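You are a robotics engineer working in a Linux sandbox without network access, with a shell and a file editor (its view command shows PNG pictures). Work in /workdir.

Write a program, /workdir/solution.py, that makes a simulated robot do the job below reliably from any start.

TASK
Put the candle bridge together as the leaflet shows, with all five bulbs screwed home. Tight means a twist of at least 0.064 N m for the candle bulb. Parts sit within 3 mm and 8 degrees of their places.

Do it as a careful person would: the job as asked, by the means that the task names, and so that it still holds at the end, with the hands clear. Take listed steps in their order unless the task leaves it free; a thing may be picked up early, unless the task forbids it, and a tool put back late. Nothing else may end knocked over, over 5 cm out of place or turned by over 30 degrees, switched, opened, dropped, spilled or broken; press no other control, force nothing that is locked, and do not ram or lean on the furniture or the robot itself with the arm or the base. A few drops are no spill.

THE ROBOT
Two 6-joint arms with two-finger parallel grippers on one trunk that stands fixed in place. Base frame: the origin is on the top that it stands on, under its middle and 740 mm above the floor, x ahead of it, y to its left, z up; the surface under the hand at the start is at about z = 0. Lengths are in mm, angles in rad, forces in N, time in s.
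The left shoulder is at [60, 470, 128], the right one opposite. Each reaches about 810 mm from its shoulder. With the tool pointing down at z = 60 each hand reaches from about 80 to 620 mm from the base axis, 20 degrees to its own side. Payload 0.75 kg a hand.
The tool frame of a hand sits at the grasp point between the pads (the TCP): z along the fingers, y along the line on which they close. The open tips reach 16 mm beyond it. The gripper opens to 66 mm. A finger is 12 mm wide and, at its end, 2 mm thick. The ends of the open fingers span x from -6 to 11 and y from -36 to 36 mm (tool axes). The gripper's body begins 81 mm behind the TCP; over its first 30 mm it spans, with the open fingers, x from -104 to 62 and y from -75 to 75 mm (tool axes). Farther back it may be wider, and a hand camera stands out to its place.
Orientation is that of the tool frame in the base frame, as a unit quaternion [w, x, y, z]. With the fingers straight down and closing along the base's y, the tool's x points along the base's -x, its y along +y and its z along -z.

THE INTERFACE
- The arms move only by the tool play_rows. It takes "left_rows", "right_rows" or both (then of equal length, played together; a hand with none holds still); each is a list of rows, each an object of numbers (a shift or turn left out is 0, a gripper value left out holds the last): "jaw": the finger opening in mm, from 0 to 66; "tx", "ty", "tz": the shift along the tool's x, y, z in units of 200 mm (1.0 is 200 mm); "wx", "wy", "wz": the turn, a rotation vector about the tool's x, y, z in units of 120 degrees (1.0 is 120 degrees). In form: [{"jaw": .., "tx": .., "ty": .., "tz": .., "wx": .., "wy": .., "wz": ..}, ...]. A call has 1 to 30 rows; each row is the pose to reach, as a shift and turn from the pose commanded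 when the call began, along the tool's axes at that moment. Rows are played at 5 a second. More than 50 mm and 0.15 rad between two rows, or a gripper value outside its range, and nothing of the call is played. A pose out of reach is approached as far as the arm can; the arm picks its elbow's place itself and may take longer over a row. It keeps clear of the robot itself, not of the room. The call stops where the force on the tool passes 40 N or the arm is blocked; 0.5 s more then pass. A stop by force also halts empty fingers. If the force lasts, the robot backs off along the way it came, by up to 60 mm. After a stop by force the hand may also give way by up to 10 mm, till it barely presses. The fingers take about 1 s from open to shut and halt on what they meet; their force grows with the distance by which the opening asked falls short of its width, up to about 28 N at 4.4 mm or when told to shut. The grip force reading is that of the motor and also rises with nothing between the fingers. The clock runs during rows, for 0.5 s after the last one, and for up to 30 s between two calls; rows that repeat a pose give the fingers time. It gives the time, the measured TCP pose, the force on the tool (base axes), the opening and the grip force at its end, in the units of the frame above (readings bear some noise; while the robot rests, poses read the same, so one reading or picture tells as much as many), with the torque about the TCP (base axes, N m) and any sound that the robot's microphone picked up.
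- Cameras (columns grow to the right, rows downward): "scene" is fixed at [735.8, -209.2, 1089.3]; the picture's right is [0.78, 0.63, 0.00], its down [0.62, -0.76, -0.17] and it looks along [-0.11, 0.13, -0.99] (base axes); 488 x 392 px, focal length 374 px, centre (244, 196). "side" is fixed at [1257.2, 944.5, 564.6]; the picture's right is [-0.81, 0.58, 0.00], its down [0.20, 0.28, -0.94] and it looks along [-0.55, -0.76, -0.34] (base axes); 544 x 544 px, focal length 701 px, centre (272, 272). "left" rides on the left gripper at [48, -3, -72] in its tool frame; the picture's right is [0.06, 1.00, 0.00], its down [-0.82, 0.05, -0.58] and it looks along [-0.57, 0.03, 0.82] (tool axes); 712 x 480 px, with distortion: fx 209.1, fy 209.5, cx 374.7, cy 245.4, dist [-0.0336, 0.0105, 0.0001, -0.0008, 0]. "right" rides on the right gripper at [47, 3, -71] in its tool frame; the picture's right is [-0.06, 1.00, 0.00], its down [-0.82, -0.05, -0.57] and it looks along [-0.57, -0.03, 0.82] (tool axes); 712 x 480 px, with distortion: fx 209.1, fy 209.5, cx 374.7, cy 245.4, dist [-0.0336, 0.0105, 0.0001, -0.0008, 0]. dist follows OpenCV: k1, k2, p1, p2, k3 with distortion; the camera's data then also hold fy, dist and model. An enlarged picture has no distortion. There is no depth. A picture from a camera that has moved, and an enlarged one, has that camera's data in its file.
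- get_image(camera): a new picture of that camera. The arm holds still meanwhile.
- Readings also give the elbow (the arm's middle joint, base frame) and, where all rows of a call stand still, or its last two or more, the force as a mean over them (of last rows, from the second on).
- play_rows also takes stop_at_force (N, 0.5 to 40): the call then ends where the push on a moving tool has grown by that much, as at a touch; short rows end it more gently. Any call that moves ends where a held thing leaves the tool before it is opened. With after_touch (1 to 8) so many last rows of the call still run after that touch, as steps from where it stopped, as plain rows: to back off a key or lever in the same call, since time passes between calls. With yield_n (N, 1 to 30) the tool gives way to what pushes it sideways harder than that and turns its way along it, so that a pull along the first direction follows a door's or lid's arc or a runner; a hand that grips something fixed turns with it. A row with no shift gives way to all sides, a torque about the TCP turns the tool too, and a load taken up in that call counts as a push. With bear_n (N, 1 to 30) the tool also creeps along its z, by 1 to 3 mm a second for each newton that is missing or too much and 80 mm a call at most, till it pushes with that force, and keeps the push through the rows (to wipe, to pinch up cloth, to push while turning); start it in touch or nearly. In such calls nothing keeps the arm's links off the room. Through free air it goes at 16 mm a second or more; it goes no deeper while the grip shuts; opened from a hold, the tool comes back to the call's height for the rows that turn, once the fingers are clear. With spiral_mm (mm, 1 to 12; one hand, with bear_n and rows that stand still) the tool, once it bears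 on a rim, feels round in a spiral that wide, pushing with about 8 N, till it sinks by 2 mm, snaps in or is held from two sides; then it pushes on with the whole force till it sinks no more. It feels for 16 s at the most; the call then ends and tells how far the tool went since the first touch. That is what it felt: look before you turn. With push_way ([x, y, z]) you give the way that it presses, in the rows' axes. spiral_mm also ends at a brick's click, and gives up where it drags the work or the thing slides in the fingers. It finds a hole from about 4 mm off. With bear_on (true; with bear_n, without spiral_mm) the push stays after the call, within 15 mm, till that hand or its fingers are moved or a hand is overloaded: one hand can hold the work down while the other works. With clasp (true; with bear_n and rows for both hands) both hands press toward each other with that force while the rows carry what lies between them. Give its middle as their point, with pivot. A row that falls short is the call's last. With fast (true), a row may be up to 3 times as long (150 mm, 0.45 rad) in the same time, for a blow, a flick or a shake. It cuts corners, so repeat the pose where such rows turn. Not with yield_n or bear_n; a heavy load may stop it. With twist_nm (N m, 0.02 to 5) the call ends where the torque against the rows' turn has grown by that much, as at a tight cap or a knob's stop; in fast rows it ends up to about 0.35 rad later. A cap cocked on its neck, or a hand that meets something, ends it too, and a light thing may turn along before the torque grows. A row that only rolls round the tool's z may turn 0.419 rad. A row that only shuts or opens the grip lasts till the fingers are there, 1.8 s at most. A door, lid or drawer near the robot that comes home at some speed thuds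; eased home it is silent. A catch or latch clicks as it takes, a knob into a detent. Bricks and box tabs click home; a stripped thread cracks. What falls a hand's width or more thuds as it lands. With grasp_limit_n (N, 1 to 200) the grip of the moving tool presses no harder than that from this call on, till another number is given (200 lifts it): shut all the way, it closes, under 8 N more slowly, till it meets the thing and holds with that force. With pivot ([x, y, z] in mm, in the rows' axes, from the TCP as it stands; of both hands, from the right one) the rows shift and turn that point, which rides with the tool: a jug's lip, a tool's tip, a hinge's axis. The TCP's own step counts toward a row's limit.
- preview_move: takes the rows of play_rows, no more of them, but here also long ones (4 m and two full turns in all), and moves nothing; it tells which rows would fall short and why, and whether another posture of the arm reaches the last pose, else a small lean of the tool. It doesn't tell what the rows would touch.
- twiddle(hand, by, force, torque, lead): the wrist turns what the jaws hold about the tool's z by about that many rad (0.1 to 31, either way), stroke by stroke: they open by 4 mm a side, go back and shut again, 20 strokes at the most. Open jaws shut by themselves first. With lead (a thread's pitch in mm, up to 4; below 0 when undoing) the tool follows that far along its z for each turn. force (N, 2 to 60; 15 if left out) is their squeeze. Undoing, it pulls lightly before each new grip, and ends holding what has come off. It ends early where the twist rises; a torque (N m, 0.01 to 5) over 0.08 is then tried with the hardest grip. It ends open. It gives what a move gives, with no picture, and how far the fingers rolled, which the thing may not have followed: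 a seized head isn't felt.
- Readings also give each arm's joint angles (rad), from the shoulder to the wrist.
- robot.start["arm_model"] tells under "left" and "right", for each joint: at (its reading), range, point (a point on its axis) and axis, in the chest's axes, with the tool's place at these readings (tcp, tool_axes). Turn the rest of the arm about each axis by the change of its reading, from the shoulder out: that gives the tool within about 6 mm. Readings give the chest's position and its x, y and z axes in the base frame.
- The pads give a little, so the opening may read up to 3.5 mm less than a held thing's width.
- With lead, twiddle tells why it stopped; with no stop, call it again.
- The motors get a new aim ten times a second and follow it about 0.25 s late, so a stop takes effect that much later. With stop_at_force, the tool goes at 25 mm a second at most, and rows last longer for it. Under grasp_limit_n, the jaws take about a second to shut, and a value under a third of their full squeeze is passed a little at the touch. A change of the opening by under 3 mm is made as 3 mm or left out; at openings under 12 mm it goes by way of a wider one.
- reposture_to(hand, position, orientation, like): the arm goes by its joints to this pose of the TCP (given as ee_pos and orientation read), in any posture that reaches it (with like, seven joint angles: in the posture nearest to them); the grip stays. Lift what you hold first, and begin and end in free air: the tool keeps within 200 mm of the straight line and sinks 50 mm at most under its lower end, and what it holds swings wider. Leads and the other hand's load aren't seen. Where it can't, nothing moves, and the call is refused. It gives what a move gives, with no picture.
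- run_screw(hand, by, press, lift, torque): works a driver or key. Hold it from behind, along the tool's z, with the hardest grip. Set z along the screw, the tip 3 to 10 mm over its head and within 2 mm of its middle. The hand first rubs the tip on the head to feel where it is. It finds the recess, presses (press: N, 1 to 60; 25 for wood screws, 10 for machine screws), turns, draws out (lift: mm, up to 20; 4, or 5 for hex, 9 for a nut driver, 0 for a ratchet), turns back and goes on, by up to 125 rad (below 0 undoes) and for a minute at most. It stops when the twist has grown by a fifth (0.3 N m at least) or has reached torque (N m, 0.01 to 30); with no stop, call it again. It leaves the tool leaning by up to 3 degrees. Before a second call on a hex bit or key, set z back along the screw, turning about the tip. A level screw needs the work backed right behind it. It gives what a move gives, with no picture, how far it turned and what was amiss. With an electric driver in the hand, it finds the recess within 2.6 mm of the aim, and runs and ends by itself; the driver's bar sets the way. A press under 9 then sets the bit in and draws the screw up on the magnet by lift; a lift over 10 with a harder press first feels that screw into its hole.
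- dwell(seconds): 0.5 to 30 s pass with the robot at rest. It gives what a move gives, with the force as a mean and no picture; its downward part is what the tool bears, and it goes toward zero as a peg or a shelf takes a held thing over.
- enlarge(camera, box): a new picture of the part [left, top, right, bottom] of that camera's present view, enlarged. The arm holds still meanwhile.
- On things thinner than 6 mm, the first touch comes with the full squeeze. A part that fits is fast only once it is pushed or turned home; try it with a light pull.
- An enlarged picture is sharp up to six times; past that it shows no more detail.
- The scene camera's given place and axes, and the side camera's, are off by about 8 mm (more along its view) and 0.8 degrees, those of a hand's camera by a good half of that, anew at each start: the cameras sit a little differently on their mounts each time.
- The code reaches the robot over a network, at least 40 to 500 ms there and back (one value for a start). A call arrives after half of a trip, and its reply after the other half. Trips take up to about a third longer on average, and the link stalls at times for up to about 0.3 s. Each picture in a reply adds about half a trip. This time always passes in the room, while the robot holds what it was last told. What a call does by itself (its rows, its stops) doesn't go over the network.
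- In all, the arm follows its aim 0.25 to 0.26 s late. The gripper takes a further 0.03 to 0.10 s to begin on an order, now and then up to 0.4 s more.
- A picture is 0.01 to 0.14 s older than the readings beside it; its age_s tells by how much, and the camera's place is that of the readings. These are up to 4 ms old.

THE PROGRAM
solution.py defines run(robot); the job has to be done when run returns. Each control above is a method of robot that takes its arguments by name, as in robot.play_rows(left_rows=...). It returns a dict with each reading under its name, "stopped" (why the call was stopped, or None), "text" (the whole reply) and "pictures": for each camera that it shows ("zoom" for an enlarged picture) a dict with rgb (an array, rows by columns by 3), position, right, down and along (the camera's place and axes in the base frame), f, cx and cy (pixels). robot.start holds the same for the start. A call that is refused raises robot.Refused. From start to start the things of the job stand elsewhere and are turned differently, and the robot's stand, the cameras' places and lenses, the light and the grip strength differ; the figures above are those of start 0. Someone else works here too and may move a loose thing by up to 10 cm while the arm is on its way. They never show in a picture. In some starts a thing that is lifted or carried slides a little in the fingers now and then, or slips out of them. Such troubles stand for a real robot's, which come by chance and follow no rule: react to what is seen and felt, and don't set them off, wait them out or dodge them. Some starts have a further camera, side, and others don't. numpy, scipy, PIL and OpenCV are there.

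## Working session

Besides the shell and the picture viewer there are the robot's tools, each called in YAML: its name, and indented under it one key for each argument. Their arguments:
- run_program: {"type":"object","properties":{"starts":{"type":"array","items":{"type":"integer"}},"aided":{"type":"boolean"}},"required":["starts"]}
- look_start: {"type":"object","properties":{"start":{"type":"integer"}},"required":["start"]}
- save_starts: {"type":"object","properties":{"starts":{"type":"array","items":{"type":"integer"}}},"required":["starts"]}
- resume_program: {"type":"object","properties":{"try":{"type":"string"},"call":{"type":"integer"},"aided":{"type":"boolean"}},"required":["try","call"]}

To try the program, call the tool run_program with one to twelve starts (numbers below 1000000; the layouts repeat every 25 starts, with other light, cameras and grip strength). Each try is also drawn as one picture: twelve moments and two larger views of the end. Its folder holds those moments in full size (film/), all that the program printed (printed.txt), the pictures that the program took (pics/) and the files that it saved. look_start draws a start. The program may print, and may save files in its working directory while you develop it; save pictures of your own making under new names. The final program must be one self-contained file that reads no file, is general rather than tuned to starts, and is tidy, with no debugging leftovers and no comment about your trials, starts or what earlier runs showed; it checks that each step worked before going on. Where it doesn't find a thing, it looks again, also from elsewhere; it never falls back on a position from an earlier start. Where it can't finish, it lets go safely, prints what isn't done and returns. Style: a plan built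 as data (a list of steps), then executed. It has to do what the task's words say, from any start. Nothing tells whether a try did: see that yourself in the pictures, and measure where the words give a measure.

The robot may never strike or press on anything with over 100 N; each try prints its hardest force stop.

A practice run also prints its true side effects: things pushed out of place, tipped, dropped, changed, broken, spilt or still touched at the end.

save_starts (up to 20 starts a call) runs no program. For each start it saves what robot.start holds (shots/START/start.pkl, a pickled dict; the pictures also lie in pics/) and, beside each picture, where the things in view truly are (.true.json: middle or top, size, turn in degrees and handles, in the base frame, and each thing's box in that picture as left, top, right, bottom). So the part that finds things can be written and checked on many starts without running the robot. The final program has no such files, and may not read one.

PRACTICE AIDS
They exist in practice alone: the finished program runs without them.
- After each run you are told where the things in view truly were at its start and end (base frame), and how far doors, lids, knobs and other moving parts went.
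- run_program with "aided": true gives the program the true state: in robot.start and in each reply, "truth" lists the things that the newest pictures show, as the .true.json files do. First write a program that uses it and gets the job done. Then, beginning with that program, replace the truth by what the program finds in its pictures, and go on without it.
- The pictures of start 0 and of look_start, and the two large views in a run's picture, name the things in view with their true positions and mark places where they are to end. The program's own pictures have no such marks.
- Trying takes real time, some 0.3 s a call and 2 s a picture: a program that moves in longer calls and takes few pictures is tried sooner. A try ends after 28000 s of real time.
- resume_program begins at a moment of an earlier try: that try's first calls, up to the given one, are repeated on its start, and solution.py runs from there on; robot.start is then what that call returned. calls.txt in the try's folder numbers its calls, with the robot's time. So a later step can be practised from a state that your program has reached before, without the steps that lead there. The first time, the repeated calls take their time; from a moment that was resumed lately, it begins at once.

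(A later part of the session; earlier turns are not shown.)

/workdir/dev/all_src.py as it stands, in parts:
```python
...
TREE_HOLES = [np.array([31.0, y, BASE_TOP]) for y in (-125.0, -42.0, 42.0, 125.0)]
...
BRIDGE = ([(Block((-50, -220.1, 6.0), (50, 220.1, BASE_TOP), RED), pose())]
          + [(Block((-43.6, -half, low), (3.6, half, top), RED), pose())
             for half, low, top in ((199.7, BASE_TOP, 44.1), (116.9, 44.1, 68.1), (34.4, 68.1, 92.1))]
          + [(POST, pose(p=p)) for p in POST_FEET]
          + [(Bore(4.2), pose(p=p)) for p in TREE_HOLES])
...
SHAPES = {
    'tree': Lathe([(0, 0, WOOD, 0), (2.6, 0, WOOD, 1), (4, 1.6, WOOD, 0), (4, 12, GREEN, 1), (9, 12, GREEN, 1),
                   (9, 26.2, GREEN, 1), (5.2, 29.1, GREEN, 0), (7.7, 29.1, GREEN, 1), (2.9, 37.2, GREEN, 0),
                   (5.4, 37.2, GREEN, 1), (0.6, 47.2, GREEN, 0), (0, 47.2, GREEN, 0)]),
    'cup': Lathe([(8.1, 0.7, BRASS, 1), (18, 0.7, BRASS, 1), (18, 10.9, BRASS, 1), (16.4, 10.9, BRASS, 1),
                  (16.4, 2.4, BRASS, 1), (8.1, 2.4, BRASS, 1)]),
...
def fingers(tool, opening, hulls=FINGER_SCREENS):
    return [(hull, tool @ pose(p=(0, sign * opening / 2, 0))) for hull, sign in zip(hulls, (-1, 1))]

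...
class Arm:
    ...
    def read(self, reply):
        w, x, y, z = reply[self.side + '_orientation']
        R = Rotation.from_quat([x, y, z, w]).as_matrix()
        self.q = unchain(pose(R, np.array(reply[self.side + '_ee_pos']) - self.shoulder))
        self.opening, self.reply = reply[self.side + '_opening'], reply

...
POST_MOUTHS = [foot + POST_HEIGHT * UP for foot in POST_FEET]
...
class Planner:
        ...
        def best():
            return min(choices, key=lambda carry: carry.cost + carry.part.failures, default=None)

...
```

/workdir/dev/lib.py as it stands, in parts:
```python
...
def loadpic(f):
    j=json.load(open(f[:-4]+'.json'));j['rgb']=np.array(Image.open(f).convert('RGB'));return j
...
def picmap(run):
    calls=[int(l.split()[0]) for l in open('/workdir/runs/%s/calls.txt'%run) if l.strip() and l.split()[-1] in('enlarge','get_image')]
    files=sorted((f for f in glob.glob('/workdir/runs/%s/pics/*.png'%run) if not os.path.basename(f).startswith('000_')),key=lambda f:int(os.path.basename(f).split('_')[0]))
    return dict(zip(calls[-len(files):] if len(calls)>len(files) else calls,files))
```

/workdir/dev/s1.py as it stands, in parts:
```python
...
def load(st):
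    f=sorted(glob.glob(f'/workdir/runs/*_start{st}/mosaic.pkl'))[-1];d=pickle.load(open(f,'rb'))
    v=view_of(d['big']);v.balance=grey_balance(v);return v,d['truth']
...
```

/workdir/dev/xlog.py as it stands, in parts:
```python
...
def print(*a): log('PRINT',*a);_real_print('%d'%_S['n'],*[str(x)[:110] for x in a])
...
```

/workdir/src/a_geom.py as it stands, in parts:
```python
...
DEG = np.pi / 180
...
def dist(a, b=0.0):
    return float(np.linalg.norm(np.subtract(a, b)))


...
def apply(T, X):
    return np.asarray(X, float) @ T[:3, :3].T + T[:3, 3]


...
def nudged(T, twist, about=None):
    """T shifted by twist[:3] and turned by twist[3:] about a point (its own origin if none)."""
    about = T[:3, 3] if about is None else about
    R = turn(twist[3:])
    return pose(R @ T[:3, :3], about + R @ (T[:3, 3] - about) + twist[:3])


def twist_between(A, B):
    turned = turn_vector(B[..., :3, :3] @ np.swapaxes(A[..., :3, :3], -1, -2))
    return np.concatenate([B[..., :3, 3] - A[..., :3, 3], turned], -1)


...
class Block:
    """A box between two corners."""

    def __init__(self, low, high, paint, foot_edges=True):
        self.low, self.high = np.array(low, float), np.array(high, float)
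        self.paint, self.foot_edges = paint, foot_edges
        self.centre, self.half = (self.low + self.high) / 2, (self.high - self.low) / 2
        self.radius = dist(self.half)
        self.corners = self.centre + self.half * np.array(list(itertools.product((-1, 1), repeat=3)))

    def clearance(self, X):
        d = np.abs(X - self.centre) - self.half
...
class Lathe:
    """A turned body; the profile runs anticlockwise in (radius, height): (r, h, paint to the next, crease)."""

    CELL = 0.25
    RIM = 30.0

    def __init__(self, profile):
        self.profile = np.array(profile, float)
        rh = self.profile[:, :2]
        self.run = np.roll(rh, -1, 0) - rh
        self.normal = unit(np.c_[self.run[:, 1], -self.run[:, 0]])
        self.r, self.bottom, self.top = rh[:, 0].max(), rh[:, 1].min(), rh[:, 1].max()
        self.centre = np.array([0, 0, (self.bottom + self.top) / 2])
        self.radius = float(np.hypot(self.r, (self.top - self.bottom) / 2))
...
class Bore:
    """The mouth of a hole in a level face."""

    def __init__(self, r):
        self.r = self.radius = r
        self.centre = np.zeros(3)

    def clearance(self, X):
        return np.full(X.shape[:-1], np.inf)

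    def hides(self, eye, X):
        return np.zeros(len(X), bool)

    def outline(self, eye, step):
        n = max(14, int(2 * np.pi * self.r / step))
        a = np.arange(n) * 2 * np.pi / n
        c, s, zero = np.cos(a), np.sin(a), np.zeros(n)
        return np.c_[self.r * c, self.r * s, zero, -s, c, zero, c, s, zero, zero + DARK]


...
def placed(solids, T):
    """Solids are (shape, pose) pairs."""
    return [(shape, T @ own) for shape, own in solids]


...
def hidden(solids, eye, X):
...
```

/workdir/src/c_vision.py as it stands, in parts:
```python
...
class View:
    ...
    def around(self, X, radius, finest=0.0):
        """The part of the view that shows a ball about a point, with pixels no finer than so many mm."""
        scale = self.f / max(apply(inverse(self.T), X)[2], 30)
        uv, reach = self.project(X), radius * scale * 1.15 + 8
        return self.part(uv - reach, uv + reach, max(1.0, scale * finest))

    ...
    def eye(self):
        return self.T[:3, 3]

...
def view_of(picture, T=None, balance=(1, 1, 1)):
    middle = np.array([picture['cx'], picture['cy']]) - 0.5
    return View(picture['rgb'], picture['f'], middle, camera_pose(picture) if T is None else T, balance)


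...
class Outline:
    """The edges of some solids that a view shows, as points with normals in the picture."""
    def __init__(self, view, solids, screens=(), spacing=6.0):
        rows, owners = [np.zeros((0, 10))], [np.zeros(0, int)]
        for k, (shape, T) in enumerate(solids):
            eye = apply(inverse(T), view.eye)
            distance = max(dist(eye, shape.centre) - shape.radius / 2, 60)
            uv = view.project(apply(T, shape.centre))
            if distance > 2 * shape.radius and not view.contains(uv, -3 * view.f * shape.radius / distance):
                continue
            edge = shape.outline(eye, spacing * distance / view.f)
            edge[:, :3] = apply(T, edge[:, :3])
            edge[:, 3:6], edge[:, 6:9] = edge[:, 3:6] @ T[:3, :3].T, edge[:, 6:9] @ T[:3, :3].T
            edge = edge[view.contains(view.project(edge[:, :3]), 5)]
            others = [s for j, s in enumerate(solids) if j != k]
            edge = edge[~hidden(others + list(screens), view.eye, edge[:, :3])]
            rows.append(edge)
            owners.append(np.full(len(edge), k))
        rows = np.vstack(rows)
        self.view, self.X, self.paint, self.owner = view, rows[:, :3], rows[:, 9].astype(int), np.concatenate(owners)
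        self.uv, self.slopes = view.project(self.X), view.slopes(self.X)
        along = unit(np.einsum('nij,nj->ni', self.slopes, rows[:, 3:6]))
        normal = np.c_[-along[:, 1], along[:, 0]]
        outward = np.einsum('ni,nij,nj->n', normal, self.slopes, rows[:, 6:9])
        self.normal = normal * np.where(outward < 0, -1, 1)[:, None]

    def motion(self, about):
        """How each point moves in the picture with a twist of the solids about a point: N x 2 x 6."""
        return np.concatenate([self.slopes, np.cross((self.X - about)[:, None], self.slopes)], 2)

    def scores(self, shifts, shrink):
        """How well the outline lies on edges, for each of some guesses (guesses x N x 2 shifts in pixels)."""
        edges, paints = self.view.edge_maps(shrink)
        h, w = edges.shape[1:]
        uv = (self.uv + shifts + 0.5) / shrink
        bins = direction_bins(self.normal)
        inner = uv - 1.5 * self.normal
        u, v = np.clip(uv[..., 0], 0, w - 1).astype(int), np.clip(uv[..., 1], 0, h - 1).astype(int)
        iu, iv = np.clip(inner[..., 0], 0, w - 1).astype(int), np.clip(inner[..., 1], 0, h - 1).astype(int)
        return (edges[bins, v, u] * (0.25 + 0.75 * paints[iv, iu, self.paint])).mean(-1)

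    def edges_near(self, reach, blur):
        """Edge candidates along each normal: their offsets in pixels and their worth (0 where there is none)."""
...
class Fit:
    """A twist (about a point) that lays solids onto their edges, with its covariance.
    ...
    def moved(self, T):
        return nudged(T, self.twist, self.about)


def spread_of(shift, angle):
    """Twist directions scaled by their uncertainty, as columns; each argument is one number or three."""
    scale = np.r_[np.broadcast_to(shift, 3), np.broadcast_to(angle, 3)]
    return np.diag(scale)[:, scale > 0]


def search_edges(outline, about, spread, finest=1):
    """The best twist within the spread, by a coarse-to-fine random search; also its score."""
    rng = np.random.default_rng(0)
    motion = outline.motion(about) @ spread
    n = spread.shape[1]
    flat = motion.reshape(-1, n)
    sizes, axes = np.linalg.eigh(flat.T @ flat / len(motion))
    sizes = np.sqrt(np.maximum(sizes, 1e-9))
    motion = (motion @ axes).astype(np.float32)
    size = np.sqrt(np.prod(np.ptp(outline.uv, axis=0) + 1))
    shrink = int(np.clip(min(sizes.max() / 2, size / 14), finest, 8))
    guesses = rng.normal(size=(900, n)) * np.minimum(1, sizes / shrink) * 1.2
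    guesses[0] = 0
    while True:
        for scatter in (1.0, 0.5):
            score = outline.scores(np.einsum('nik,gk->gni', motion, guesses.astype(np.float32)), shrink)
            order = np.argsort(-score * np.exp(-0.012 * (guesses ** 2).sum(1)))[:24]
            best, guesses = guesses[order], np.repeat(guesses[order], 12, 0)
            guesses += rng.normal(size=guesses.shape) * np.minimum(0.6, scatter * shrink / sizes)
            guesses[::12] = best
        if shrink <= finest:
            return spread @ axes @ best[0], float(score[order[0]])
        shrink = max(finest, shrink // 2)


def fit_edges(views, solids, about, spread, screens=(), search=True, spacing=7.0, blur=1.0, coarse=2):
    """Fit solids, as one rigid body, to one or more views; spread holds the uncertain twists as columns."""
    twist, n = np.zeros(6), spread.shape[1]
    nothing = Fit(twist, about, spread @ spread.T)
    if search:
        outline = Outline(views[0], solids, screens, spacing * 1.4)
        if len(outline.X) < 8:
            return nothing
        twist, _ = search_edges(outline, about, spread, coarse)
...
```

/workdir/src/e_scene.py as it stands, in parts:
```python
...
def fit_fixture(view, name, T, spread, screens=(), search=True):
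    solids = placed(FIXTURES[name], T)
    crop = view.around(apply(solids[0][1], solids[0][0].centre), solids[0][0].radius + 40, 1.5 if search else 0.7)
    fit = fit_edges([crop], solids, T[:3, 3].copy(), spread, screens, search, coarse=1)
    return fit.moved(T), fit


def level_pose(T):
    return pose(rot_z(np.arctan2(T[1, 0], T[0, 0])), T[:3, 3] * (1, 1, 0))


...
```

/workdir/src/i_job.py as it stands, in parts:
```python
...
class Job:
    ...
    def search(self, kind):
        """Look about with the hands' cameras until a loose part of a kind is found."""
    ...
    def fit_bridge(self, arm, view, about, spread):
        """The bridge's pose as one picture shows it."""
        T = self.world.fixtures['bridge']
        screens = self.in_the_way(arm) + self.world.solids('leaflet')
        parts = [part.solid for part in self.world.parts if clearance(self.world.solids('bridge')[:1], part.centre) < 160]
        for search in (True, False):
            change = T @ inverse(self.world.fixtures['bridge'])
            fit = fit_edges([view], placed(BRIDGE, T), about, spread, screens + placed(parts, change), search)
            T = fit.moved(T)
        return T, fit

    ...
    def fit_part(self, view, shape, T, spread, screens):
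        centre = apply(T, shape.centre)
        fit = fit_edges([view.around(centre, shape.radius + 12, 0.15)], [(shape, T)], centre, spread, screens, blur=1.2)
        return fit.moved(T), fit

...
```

View /workdir/m.png

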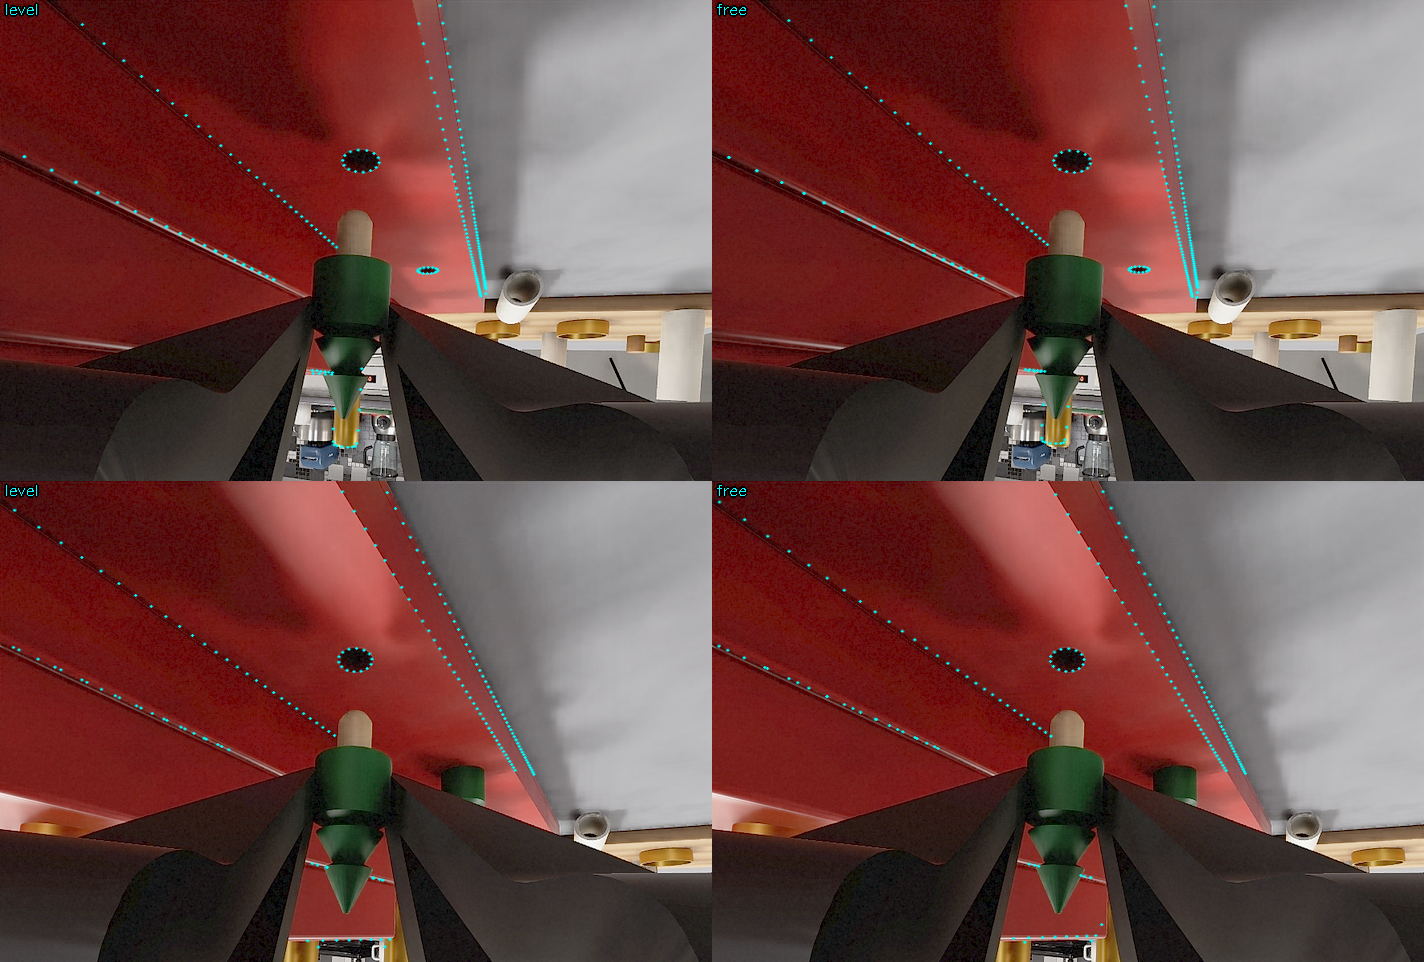

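```bash
cd /workdir; python3 - <<'E'
import re
def sub(f,a,b,n=1):
    s=open(f).read();assert s.count(a)>=1,(f,a);open(f,'w').write(s.replace(a,b) if n==0 else s.replace(a,b,n))
f='src/a_geom.py'
sub(f,'''    """A box between two corners."""

''','''    """A box between two corners; its bevelled edges may each show SLACK off their places."""

    SLACK = 0.35

''')
sub(f,'''    CELL = 0.25
    RIM = 30.0
''','''    CELL, RIM, SLACK = 0.25, 30.0, 0.06
''')
sub(f,'''    """The mouth of a hole in a level face."""

''','''    """The mouth of a hole in a level face."""

    SLACK = 0.15

''')
f='src/c_vision.py'
sub(f,'''        rows, owners = [np.zeros((0, 10))], [np.zeros(0, int)]
''','''        rows = [np.zeros((0, 12))]
''')
sub(f,'''            edge[:, :3] = apply(T, edge[:, :3])
''','''            number = 27 * k + isinstance(shape, Block) * (edge[:, 6:9] + 1) @ (9, 3, 1)
            edge = np.c_[apply(T, edge[:, :3]), edge[:, 3:], number, np.full(len(edge), shape.SLACK)]
''')
sub(f,'''            edge = edge[~hidden(others + list(screens), view.eye, edge[:, :3])]
            rows.append(edge)
            owners.append(np.full(len(edge), k))
''','''            rows.append(edge[~hidden(others + list(screens), view.eye, edge[:, :3])])
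''')
sub(f,'''        self.view, self.X, self.paint, self.owner = view, rows[:, :3], rows[:, 9].astype(int), np.concatenate(owners)
''','''        self.view, self.X, self.paint, self.number, self.slack = view, rows[:, :3], rows[:, 9].astype(int), *rows[:, 10:].T
''')
sub(f,'''    def scores(self, shifts, shrink):
''','''    def leeway(self):
        """How far each point moves across its edge in the picture as each edge takes up its slack: N x edges."""
        pixels = self.slack * self.view.f / np.linalg.norm(self.X - self.view.eye, axis=1)
        return pixels[:, None] * (self.number[:, None] == np.unique(self.number))

    def scores(self, shifts, shrink):
''')
s=open(f).read();i=s.index('def fit_edges(');j=s.index('\n\n\n',i) if '\n\n\n' in s[i:] else len(s)
s=s[:i]+'''def fit_edges(view, solids, about, spread, screens=(), search=True, blur=1.0, coarse=2):
    """Fit solids, as one rigid body, to a view; spread holds the uncertain twists as columns."""
    twist, n = np.zeros(6), spread.shape[1]
    nothing = Fit(twist, about, spread @ spread.T)
    if search:
        outline = Outline(view, solids, screens, 10.0)
        if len(outline.X) < 8:
            return nothing
        twist = search_edges(outline, about, spread, coarse)
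    z = np.linalg.lstsq(spread, twist, rcond=None)[0]
    for reach, widths in ((7, (3.0, 2.0, 1.5)), (4, (1.4, 1.0, 0.8, 0.8))):
        outline = Outline(view, [(shape, nudged(T, spread @ z, about)) for shape, T in solids], screens, 7.0)
        if len(outline.X) < 8:
            return nothing
        rigid = np.einsum('ni,nik->nk', outline.normal, outline.motion(about + (spread @ z)[:3])) @ spread
        J, (offsets, worth) = np.c_[rigid, outline.leeway()], outline.edges_near(reach, blur)
        step = np.zeros(J.shape[1])
        for width in np.array(widths) * max(1.0, blur):
            share = worth * np.exp(-0.5 * ((offsets - (J @ step)[:, None]) / width) ** 2)
            total = share.sum(1)
            aim = (share * offsets).sum(1) / (total + 1e-9)
            found = total / (total + 0.12)
            information = J.T @ (J * found[:, None]) / width ** 2 + np.eye(len(step))
            step = np.linalg.solve(information, J.T @ (found * aim) / width ** 2 - np.r_[z, 0 * step[n:]])
        z = z + step[:n]
    least = np.linalg.eigvals(np.linalg.solve(rigid.T @ rigid / width ** 2 + np.eye(n), information[:n, :n])).real.min()
    return Fit(spread @ z, about, spread @ np.linalg.inv(information)[:n, :n] @ spread.T, len(found), found.mean(), least)
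'''+s[j:].replace('\n\n\n','\n',1)
s=s.replace('''by a coarse-to-fine random search; also its score."""''','''by a coarse-to-fine random search."""''').replace("return spread @ axes @ best[0], float(score[order[0]])","return spread @ axes @ best[0]")
open(f,'w').write(s)
sub('src/e_scene.py','fit_edges([crop],','fit_edges(crop,')
sub('src/i_job.py','fit_edges([view], placed','fit_edges(view, placed')
sub('src/i_job.py','fit_edges([view.around(centre, shape.radius + 12, 0.15)],','fit_edges(view.around(centre, shape.radius + 12, 0.15),')
E
tail -5 src/c_vision.py | cat -A | cut -c1-60; grep -n "owner" src/*.py
cd dev; cat > r5.py <<'E'
from lib import *
np.set_printoptions(precision=1)
for run in('018_start3','018_start0'):
    V=pickle.load(open('../runs/%s/views.pkl'%run,'rb'));P=picmap(run)
    B=[v for v in V if v['tag']=='bridge'];W=level_pose(B[13]['pose']);print(W[:3,3])
    for v in B[14:34]:
        n=v['n'];view=view_of(loadpic(P[n]),v['T'],v['balance']);g=[u for u in V if u['n']==n and u['tag'] in('check_grip','check_seats')][0]
        screens=fingers(v['tool'],v['opening'])+[(SHAPES['tree'],g['pose'])]
        l=min(TREE_HOLES+POST_MOUTHS,key=lambda m:dist(apply(W,m)[:2],g['pose'][:2,3]));at=apply(W,l);T=W
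        for s in(True,False):
            fit=fit_edges(view,placed(BRIDGE,T),at,spread_of((1.5,1.5,1),(.004,.004,.006)),screens,s);T=fit.moved(T)
        print(n,l,'new',apply(T,l)-at,twist_between(W,T)[3:]/DEG,'%.2f %.2f'%(fit.found,fit.least),np.sqrt(np.diag(fit.cov))[:3].round(2).tolist(),'old',apply(v['pose'],l)-at,twist_between(W,v['pose'])[3:]/DEG)
E
python3 r5.py
```

```text
            information = J.T @ (J * found[:, None]) / width
            step = np.linalg.solve(information, J.T @ (found
        z = z + step[:n]$
    least = np.linalg.eigvals(np.linalg.solve(rigid.T @ rigi
    return Fit(spread @ z, about, spread @ np.linalg.inv(inf
[432.9   5.8  -0. ]
62 [31.  42.  20.8] new [0.4 1.1 0.9] [ 0.3  0.2 -0.2] 0.82 0.76 [0.1, 0.14, 0.11] old [0.7 1.2 1.5] [ 0.5 -0.7 -0.2]
64 [ 31.  -42.   20.8] new [ 0.   1.3 -0.5] [ 0.4  0.1 -0.2] 0.82 0.79 [0.08, 0.2, 0.1] old [ 0.   1.7 -0.2] [ 0.9 -1.6 -0.3]
69 [ 31.  -42.   20.8] new [0.1 1.3 0.4] [ 0.4 -0.  -0.2] 0.83 0.80 [0.1, 0.23, 0.11] old [0.1 2.2 0.9] [ 0.7 -1.8 -0.3]
79 [ 31.  -42.   20.8] new [0.2 1.5 0.3] [ 0.4  0.1 -0.2] 0.82 0.79 [0.09, 0.21, 0.11] old [0.1 1.9 0.6] [ 0.8 -1.7 -0.3]
87 [ 31.  -42.   20.8] new [0.1 1.1 0.2] [ 0.3  0.  -0.2] 0.81 0.78 [0.1, 0.23, 0.11] old [0.1 2.  0.7] [ 0.7 -1.7 -0.3]
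95 [ 31.  -42.   20.8] new [0.2 1.5 0.5] [ 0.4  0.  -0.2] 0.82 0.80 [0.08, 0.21, 0.1] old [0.1 1.7 0.6] [ 0.8 -1.5 -0.3]
103 [ 31.  -42.   20.8] new [0.3 1.5 1.1] [ 0.3 -0.1 -0.2] 0.81 0.78 [0.1, 0.23, 0.11] old [0.3 2.3 1.6] [ 0.7 -1.8 -0.3]
113 [ 31.  -42.   20.8] new [-0.3  0.3 -1.1] [-0.3  0.2 -0.1] 0.76 0.66 [0.08, 0.24, 0.09] old [-0.   0.8 -0.1] [ 0.2 -0.1 -0.1]
128 [31.  42.  20.8] new [0.5 1.2 0.5] [ 0.4 -0.1 -0.2] 0.78 0.57 [0.12, 0.1, 0.15] old [0.9 1.1 1. ] [ 0.8 -1.2 -0.3]
130 [31.  42.  20.8] new [0.1 1.1 0.1] [ 0.4 -0.1 -0.2] 0.84 0.79 [0.14, 0.21, 0.17] old [0.8 2.4 1.4] [ 0.9 -2.4 -0.3]
137 [31.  42.  20.8] new [0.6 1.4 0.9] [ 0.6 -0.2 -0.2] 0.79 0.68 [0.12, 0.07, 0.11] old [0.8 0.5 1.5] [ 0.4 -1.9 -0.1]
153 [-20.    0.  156.8] new [-0.1 -0.2 -1.2] [ 0.1  0.1 -0.1] 0.77 0.64 [0.11, 0.12, 0.26] old [-0.3  0.  -0.9] [ 0.1 -0.  -0.1]
155 [-20.    0.  156.8] new [-0.3  0.1 -0.3] [ 0.1  0.1 -0.2] 0.76 0.66 [0.1, 0.11, 0.21] old [-0.4  0.2 -0.3] [ 0.1  0.  -0. ]
171 [-20.    0.  156.8] new [-0.3  0.2 -0.4] [ 0.  -0.  -0.1] 0.74 0.65 [0.1, 0.11, 0.21] old [-0.5  0.3 -0.2] [ 0.  -0.1 -0.1]
[444.4   8.3  -0. ]
61 [-20.   82.5 132.8] new [-0.2  0.4 -0. ] [0. 0. 0.] 0.73 0.65 [0.07, 0.07, 0.19] old [-0.3  0.3 -0.3] [0.  0.  0.1]
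63 [-20.   82.5 132.8] new [-0.1  0.  -0.1] [ 0.1 -0.   0.1] 0.82 0.73 [0.12, 0.13, 0.29] old [-0.3  0.1  0.3] [ 0.2 -0.   0.2]
75 [-20.   82.5 132.8] new [-0.   0.3 -0.6] [ 0.   0.1 -0. ] 0.75 0.65 [0.08, 0.09, 0.2] old [-0.3  0.2 -0.8] [ 0.1 -0.1  0. ]
126 [-20.   82.5 132.8] new [ 0.   0.6 -0.2] [-0.1  0.1 -0.1] 0.70 0.48 [0.08, 0.09, 0.23] old [-0.2  0.3 -0.3] [ 0.  -0.   0.1]
128 [-20.   82.5 132.8] new [-0.3  0.4 -0.3] [-0.  -0.2  0.1] 0.78 0.32 [0.13, 0.15, 0.31] old [-0.3  0.3 -0. ] [ 0.2 -0.1  0.2]
142 [-20.   82.5 132.8] new [-1.   3.  -0.3] [-0.1 -0.3  0. ] 0.77 0.33 [0.14, 0.14, 0.31] old [-1.2  3.2  0.4] [-0.1 -0.2  0.1]
156 [-20.   82.5 132.8] new [-0.5  2.8 -0.2] [0.1 0.  0. ] 0.75 0.63 [0.07, 0.07, 0.14] old [-0.6  2.9  0.1] [-0.1  0.  -0. ]
159 [-20.   82.5 132.8] new [-0.4  2.8 -0.8] [0.1 0.  0. ] 0.80 0.75 [0.06, 0.08, 0.19] old [-0.4  2.8 -0.8] [ 0.1 -0.1  0. ]
161 [-20.   82.5 132.8] new [-0.4  2.9 -0.4] [-0.   0.1  0. ] 0.76 0.63 [0.09, 0.1, 0.17] old [-0.8  3.1 -0.6] [-0.1 -0.1  0. ]
173 [-20.   82.5 132.8] new [-0.4  3.  -0.3] [0.  0.  0.1] 0.81 0.69 [0.11, 0.18, 0.18] old [-0.5  3.2 -0.4] [-0.1 -0.1  0.1]
180 [-20.   82.5 132.8] new [-0.3  3.  -0.6] [ 0.  -0.1  0.1] 0.81 0.73 [0.1, 0.19, 0.19] old [-0.4  3.2 -0.7] [-0.1 -0.1  0.1]
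190 [-20.   82.5 132.8] new [-0.2  3.2 -0.8] [-0.1  0.1 -0. ] 0.77 0.67 [0.07, 0.1, 0.3] old [-0.3  3.3 -0.8] [-0.1  0.  -0. ]
206 [-20.   82.5 132.8] new [-0.5  2.7 -0.6] [0.  0.1 0. ] 0.79 0.69 [0.05, 0.1, 0.12] old [-0.6  2.9 -0.5] [0. 0. 0.]
258 [-20.   82.5 132.8] new [-0.3  2.7 -0.5] [0.  0.1 0.1] 0.76 0.49 [0.08, 0.08, 0.19] old [-0.3  2.7 -0. ] [0.1 0.2 0.1]
260 [-20.   82.5 132.8] new [-0.3  2.7 -0.1] [0.1 0.1 0.1] 0.80 0.53 [0.1, 0.11, 0.19] old [-0.3  2.7 -0.2] [0.1 0.1 0.1]
274 [-20.   82.5 132.8] new [-0.3  2.6  0.5] [0.  0.1 0.1] 0.80 0.65 [0.11, 0.1, 0.17] old [0.4 2.  1.2] [0.3 0.6 0.2]
325 [-20.   82.5 132.8] new [-0.3  2.3 -0.7] [-0.1 -0.1 -0. ] 0.80 0.73 [0.29, 0.24, 0.5] old [-0.3  2.5 -0.7] [-0.2 -0.1 -0.1]
327 [-20.    0.  156.8] new [ 0.2  2.  -1.4] [-0.   0.1  0.1] 0.77 0.66 [0.23, 0.19, 0.29] old [ 0.3  2.  -1.4] [0.  0.2 0.2]
339 [-20.    0.  156.8] new [ 0.1  2.  -0.7] [0.1 0.1 0. ] 0.82 0.75 [0.21, 0.18, 0.41] old [0.1 2.  0.2] [0.3 0.2 0.1]
```

```bash
cd /workdir; wc -l src/*.py; cat src/a_geom.py src/b_models.py
```

```text
   304 src/a_geom.py
    66 src/b_models.py
   281 src/c_vision.py
   204 src/d_arm.py
   103 src/e_scene.py
   326 src/f_parts.py
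    97 src/g_world.py
   350 src/h_plan.py
   443 src/i_job.py
    41 src/j_run.py
  2215 total
import itertools

import cv2
import numpy as np
from scipy.ndimage import gaussian_filter
from scipy.spatial import ConvexHull
from scipy.spatial.transform import Rotation

cv2.setNumThreads(1)

# Lengths are in mm and angles in rad; a pose is a 4 x 4 matrix.
UP = np.array([0.0, 0.0, 1.0])
DEG = np.pi / 180


# ---------------------------------------------------------------- geometry

def unit(v):
    v = np.asarray(v, float)
    return v / (np.linalg.norm(v, axis=-1, keepdims=True) + 1e-12)


def dist(a, b=0.0):
    return float(np.linalg.norm(np.subtract(a, b)))


def angle_between(a, b):
    return float(np.arccos(np.clip(unit(a) @ unit(b), -1, 1)))


def turn(vector):
    return cv2.Rodrigues(np.asarray(vector, float).reshape(3, 1))[0]


def turn_vector(R):
    return Rotation.from_matrix(R).as_rotvec()


def rot_about(k, angle):
    """Turns about the k-th axis, for one angle or an array of them."""
    i, j = (k + 1) % 3, (k + 2) % 3
    R = np.zeros(np.shape(angle) + (3, 3))
    R[..., k, k], R[..., i, i], R[..., j, j] = 1, np.cos(angle), np.cos(angle)
    R[..., j, i], R[..., i, j] = np.sin(angle), -np.sin(angle)
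    return R


def rot_y(angle):
    return rot_about(1, angle)


def rot_z(angle):
    return rot_about(2, angle)


def pose(R=np.eye(3), p=(0, 0, 0)):
    T = np.zeros(np.broadcast_shapes(np.shape(R)[:-2], np.shape(p)[:-1]) + (4, 4))
    T[..., :3, :3], T[..., :3, 3], T[..., 3, 3] = R, p, 1
    return T


def inverse(T):
    R = np.swapaxes(T[..., :3, :3], -1, -2)
    return pose(R, -(R @ T[..., :3, 3:])[..., 0])


def apply(T, X):
    return np.asarray(X, float) @ T[:3, :3].T + T[:3, 3]


def shifted(T, by):
    return pose(T[..., :3, :3], T[..., :3, 3] + by)


def nudged(T, twist, about=None):
    """T shifted by twist[:3] and turned by twist[3:] about a point (its own origin if none)."""
    about = T[:3, 3] if about is None else about
    R = turn(twist[3:])
    return pose(R @ T[:3, :3], about + R @ (T[:3, 3] - about) + twist[:3])


def twist_between(A, B):
    turned = turn_vector(B[..., :3, :3] @ np.swapaxes(A[..., :3, :3], -1, -2))
    return np.concatenate([B[..., :3, 3] - A[..., :3, 3], turned], -1)


def axis_pose(p, axis, towards=(1.0, 0.0, 1.3)):
    """Poses at p whose z is the axis and whose x points towards a direction as nearly as it can."""
    z = unit(axis)
    y = unit(np.cross(z, towards) + 1e-9 * np.cross(z, (0.3, 0.9, 0.2)))
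    return pose(np.stack([np.cross(y, z), y, z], -1), p)


def turn_onto(a, b):
    """The least rotation vector that takes direction a to direction b."""
    return unit(np.cross(a, b)) * angle_between(a, b)


# ---------------------------------------------------------------- shapes

RED, BRASS, GREEN, WHITE, GLASS, WOOD, DARK, PLAIN = range(8)


class Block:
    """A box between two corners; its bevelled edges may each show SLACK off their places."""

    SLACK = 0.35

    def __init__(self, low, high, paint, foot_edges=True):
        self.low, self.high = np.array(low, float), np.array(high, float)
        self.paint, self.foot_edges = paint, foot_edges
        self.centre, self.half = (self.low + self.high) / 2, (self.high - self.low) / 2
        self.radius = dist(self.half)
        self.corners = self.centre + self.half * np.array(list(itertools.product((-1, 1), repeat=3)))

    def clearance(self, X):
        d = np.abs(X - self.centre) - self.half
        return np.linalg.norm(np.maximum(d, 0), axis=-1) + np.minimum(d.max(-1), 0)

    def hides(self, eye, X):
        ray = X - eye
        ray = np.where(np.abs(ray) < 1e-9, 1e-9, ray)
        a, b = (self.low + 0.3 - eye) / ray, (self.high - 0.3 - eye) / ray
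        enter, leave = np.minimum(a, b).max(1), np.maximum(a, b).min(1)
        return (enter < leave) & (enter < 1) & (leave > 0)

    def outline(self, eye, step):
        """Points on the edges that face the eye: place, tangent, a direction off the body, paint."""
        out = []
        for k in range(3):
            i, j = (k + 1) % 3, (k + 2) % 3
            n = max(2, int(2 * self.half[k] / step))
            along = ((np.arange(n) + 0.5) / n * 2 - 1) * (self.half[k] - 1)
            for si, sj in itertools.product((-1, 1), repeat=2):
                off = np.zeros(3)
                off[i], off[j] = si, sj
                middle = self.centre + off * self.half
                if (off * (eye - middle)).max() <= 0 or (off[2] < 0 and not self.foot_edges):
                    continue
                row = np.zeros((n, 10))
                row[:, :3], row[:, 3 + k], row[:, 6:9], row[:, 9] = middle, 1, off, self.paint
                row[:, k] += along
                out.append(row)
        return np.vstack(out)


class Lathe:
    """A turned body; the profile runs anticlockwise in (radius, height): (r, h, paint to the next, crease)."""

    CELL, RIM, SLACK = 0.25, 30.0, 0.06

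    def __init__(self, profile):
        self.profile = np.array(profile, float)
        rh = self.profile[:, :2]
        self.run = np.roll(rh, -1, 0) - rh
        self.normal = unit(np.c_[self.run[:, 1], -self.run[:, 0]])
        self.r, self.bottom, self.top = rh[:, 0].max(), rh[:, 1].min(), rh[:, 1].max()
        self.centre = np.array([0, 0, (self.bottom + self.top) / 2])
        self.radius = float(np.hypot(self.r, (self.top - self.bottom) / 2))
        ring = np.exp(1j * np.arange(12) * np.pi / 6)
        self.corners = np.array([(r * z.real, r * z.imag, h) for r, h in rh for z in ring])
        grid = np.stack(np.meshgrid(np.arange(0, self.r + self.RIM, self.CELL),
                                    np.arange(self.bottom - self.RIM, self.top + self.RIM, self.CELL),
                                    indexing='ij'), -1)
        gap, inside = np.full(grid.shape[:2], np.inf), np.zeros(grid.shape[:2], bool)
        for a, run in zip(rh, self.run):
            if a[0] == 0 and run[0] == 0:
                continue
            d = grid - a
            t = np.clip(d @ run / (run @ run), 0, 1)
            gap = np.minimum(gap, np.linalg.norm(d - t[..., None] * run, axis=-1))
            if run[1]:
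                spans = (d[..., 1] >= 0) != (d[..., 1] >= run[1])
                inside ^= spans & (d[..., 0] < d[..., 1] * run[0] / run[1])
        self.field = np.where(inside, -gap, gap).astype(np.float32)

    def clearance(self, X):
        i = np.hypot(X[..., 0], X[..., 1]) / self.CELL + 0.5
        j = (X[..., 2] - self.bottom + self.RIM) / self.CELL + 0.5
        rows, cols = self.field.shape
        return self.field[np.minimum(i, rows - 1).astype(int), np.clip(j, 0, cols - 1).astype(int)]

    def hides(self, eye, X):
        length = np.linalg.norm(X - eye, axis=1)
        ray = (X - eye) / length[:, None]
        nearest = ray @ (self.centre - eye)
        chord = self.radius ** 2 - dist(self.centre, eye) ** 2 + nearest ** 2
        hidden = np.zeros(len(X), bool)
        k = np.nonzero(chord > 0)[0]
        if len(k):
            half = np.sqrt(chord[k])
            start, end = nearest[k] - half, np.minimum(nearest[k] + half, length[k] - 0.5)
            t = start[:, None] + (end - start)[:, None] * np.linspace(0, 1, 40)
            depth = self.clearance(eye + ray[k, None] * t[..., None]).min(1)
            hidden[k] = (depth < -0.3) & (end > start) & (end > 0)
        return hidden

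    def outline(self, eye, step):
        """Points on the silhouette and the creases: place, tangent, a direction off the body, paint."""
        reach, bearing = np.hypot(eye[0], eye[1]) + 1e-9, np.arctan2(eye[1], eye[0])
        out = []
        for k, (r, h, paint, crease) in enumerate(self.profile):
            (dr, dh), (nr, nh) = self.run[k], self.normal[k]
            grazing = (nr * r - nh * (eye[2] - h)) / (nr * reach) if nr > 0.05 else 2
            if abs(grazing) < 1:
                n = max(1, int(np.hypot(dr, dh) / step))
                t = (np.arange(n) + 0.5) / n
                for a in bearing + np.arccos(grazing) * np.array([-1, 1]):
                    c, s = np.cos(a), np.sin(a)
                    rest = np.tile([dr * c, dr * s, dh, nr * c, nr * s, nh, paint], (n, 1))
                    out.append(np.c_[(r + dr * t) * c, (r + dr * t) * s, h + dh * t, rest])
            if r:
                n = max(12, int(2 * np.pi * r / step))
                a = bearing + (np.arange(n) + 0.5) * 2 * np.pi / n
                c, s, one = np.cos(a), np.sin(a), np.ones(n)
                before, after = (m[0] * (reach * np.cos(a - bearing) - r) + m[1] * (eye[2] - h) > 0
                                 for m in (self.normal[k - 1], self.normal[k]))
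                mr, mh = self.normal[k - 1] + self.normal[k]
                paints = np.where(after, paint, self.profile[k - 1, 2])
                ring = np.c_[r * c, r * s, h * one, -s, c, 0 * one, mr * c, mr * s, mh * one, paints]
                out.append(ring[before | after if crease else before != after])
        out = np.vstack(out)
        return out[~self.hides(eye, out[:, :3])]

    def skin(self, step):
        """Points spread evenly over the surface: place, normal, paint."""
        out = []
        for (r, h, paint, _), (dr, dh), (nr, nh) in zip(self.profile, self.run, self.normal):
            n = max(1, round(np.hypot(dr, dh) / step))
            for t in (np.arange(n) + 0.5) / n if r or dr else ():
                m = max(3, round(2 * np.pi * (r + dr * t) * np.hypot(dr, dh) / n / step ** 2))
                a = (np.arange(m) + len(out) * 0.382) * 2 * np.pi / m
                c, s, one = np.cos(a), np.sin(a), np.ones(m)
                out.append(np.c_[(r + dr * t) * c, (r + dr * t) * s, (h + dh * t) * one, nr * c, nr * s, nh * one,
                                 paint * one])
        return np.vstack(out)


class Bore:
    """The mouth of a hole in a level face."""

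    SLACK = 0.15

    def __init__(self, r):
        self.r = self.radius = r
        self.centre = np.zeros(3)

    def clearance(self, X):
        return np.full(X.shape[:-1], np.inf)

    def hides(self, eye, X):
        return np.zeros(len(X), bool)

    def outline(self, eye, step):
        n = max(14, int(2 * np.pi * self.r / step))
        a = np.arange(n) * 2 * np.pi / n
        c, s, zero = np.cos(a), np.sin(a), np.zeros(n)
        return np.c_[self.r * c, self.r * s, zero, -s, c, zero, c, s, zero, zero + DARK]


class Hull:
    """The convex hull of some points."""

    def __init__(self, points):
        self.corners = np.array(points, float)
        self.planes = np.unique(ConvexHull(self.corners).equations.round(4), axis=0)
        self.centre = (self.corners.min(0) + self.corners.max(0)) / 2
        self.radius = np.linalg.norm(self.corners - self.centre, axis=1).max()

    def clearance(self, X):
        return (X @ self.planes[:, :3].T + self.planes[:, 3]).max(-1)

    def hides(self, eye, X):
        start, rate = self.planes[:, :3] @ eye + self.planes[:, 3], (X - eye) @ self.planes[:, :3].T
        t = -start / np.where(np.abs(rate) < 1e-9, 1e-9, rate)
        enter, leave = np.where(rate < 0, t, 0).max(1), np.where(rate >= 0, t, 1).min(1)
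        return np.maximum(enter, 0) < np.minimum(leave, 1)


def placed(solids, T):
    """Solids are (shape, pose) pairs."""
    return [(shape, T @ own) for shape, own in solids]


def clearance(solids, X):
    gap = np.full(X.shape[:-1], np.inf)
    for shape, T in solids:
        gap = np.minimum(gap, shape.clearance(apply(inverse(T), X)))
    return gap


def hidden(solids, eye, X):
    out = np.zeros(len(X), bool)
    if not len(X):
        return out
    rays = unit(X - eye)
    for shape, T in solids:
        centre = apply(T, shape.centre) - eye
        k = np.nonzero(~out & (centre @ centre - (rays @ centre) ** 2 < shape.radius ** 2))[0]
        if len(k):
            back = inverse(T)
            out[k] = shape.hides(apply(back, eye), apply(back, X[k]))
    return out



# ---------------------------------------------------------------- the things of the job

BASE_TOP = 20.8
STEP_TOPS = (44.3, 68.3, 92.3, 68.3, 44.3)
POST_HEIGHT = 64.5
POST_FEET = [np.array([-20.0, 82.5 * (k - 2), z]) for k, z in enumerate(STEP_TOPS)]
TREE_HOLES = [np.array([31.0, y, BASE_TOP]) for y in (-125.0, -42.0, 42.0, 125.0)]

POST = Lathe([(0, 0, BRASS, 0), (7.45, 0, BRASS, 1), (7.45, 61.3, BRASS, 0), (6.5, POST_HEIGHT, BRASS, 1),
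              (5.45, POST_HEIGHT, DARK, 1), (5.45, 53, DARK, 0), (0, 53, DARK, 0)])
BRIDGE = ([(Block((-50, -220.1, 6.0), (50, 220.1, BASE_TOP), RED), pose())]
          + [(Block((-43.6, -half, low), (3.6, half, top), RED), pose())
             for half, low, top in ((199.7, BASE_TOP, 44.1), (116.9, 44.1, 68.1), (34.4, 68.1, 92.1))]
          + [(POST, pose(p=p)) for p in POST_FEET]
          + [(Bore(4.2), pose(p=p)) for p in TREE_HOLES])

# The rack with pegs for the sleeves, the stand with holes for trees and bulbs, and the leaflet on its prop.
RACK_TOP, STAND_TOP = 12.0, 20.0
RACK_PEGS = [np.array([64.0 * k, -40.0, RACK_TOP]) for k in range(-2, 3)]
STAND_HOLES = {'tree': [np.array([64.0 * k - 96, -35.0, STAND_TOP]) for k in range(4)],
               'bulb': [np.array([64.0 * k, 35.0, STAND_TOP]) for k in range(-2, 3)]}
PEG = Lathe([(0, 0, WOOD, 0), (6, 0, WOOD, 0), (6, 14.5, WOOD, 1), (0, 14.5, WOOD, 0)])
LEANING = pose(rot_y(-30 * DEG))
FIXTURES = {
    'bridge': BRIDGE,
    'rack': [(Block((-159.8, -79.7, 0), (159.8, 79.7, RACK_TOP), WOOD, False), pose())] + [(PEG, pose(p=p)) for p in RACK_PEGS],
    'stand': ([(Block((-160, -70, 0), (160, 70, STAND_TOP), PLAIN, False), pose())]
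              + [(Bore(r), pose(p=p)) for kind, r in (('tree', 4.4), ('bulb', 5.2)) for p in STAND_HOLES[kind]]),
    'leaflet': [(Block((-2, -211, 0), (0, 211, 304), PLAIN), LEANING)],
}
LEAFLET_SPACE = Hull([(x, y, z) for x, z in ((8, -5), (-148, 270), (-160, 270), (-205, -5)) for y in (-219, 219)])
BEYOND_TABLE = Block((-8, -2000, -10), (2000, 2000, 1), PLAIN)

SHAPES = {
    'tree': Lathe([(0, 0, WOOD, 0), (2.6, 0, WOOD, 1), (4, 1.6, WOOD, 0), (4, 12, GREEN, 1), (9, 12, GREEN, 1),
                   (9, 26.2, GREEN, 1), (5.2, 29.1, GREEN, 0), (7.7, 29.1, GREEN, 1), (2.9, 37.2, GREEN, 0),
                   (5.4, 37.2, GREEN, 1), (0.6, 47.2, GREEN, 0), (0, 47.2, GREEN, 0)]),
    'cup': Lathe([(8.1, 0.7, BRASS, 1), (18, 0.7, BRASS, 1), (18, 10.9, BRASS, 1), (16.4, 10.9, BRASS, 1),
                  (16.4, 2.4, BRASS, 1), (8.1, 2.4, BRASS, 1)]),
    'sleeve': Lathe([(8.9, 0, WHITE, 1), (10.95, 0, WHITE, 1), (10.95, 60, WHITE, 1), (8.9, 60, DARK, 1)]),
    'bulb': Lathe([(0, 0, PLAIN, 0), (2.6, 0, PLAIN, 0), (4.55, 2, PLAIN, 0), (4.55, 10.3, PLAIN, 0),
                   (8.95, 10.3, WHITE, 1), (8.95, 22.3, GLASS, 1), (9.2, 27, GLASS, 0), (8.45, 33, GLASS, 0),
                   (6.85, 40, GLASS, 0), (4.6, 47, GLASS, 0), (1, 55.6, GLASS, 0), (0, 56.1, GLASS, 0)]),
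}

# A finger from its tip back, in the tool frame: z, least x, most x, and its two faces as y beyond half the opening.
FINGER = np.array([(16, -0.7, 9.7, 0, 1.5), (-30, -19.5, 23, 5, 23.5), (-50, -27, 28.5, 7.2, 27),
                   (-76, -20, 20, 8, 28)])


def finger_hull(grown):
    return Hull([(x, y, z + grown) for z, left, right, inner, outer in FINGER
                 for x in (left - grown, right + grown) for y in (inner - grown, outer + grown)])


def mirrored(hull):
    return Hull(hull.corners * (1, -1, 1))


FINGER_SCREENS = (mirrored(finger_hull(1.8)), finger_hull(1.8))


def fingers(tool, opening, hulls=FINGER_SCREENS):
    return [(hull, tool @ pose(p=(0, sign * opening / 2, 0))) for hull, sign in zip(hulls, (-1, 1))]
```

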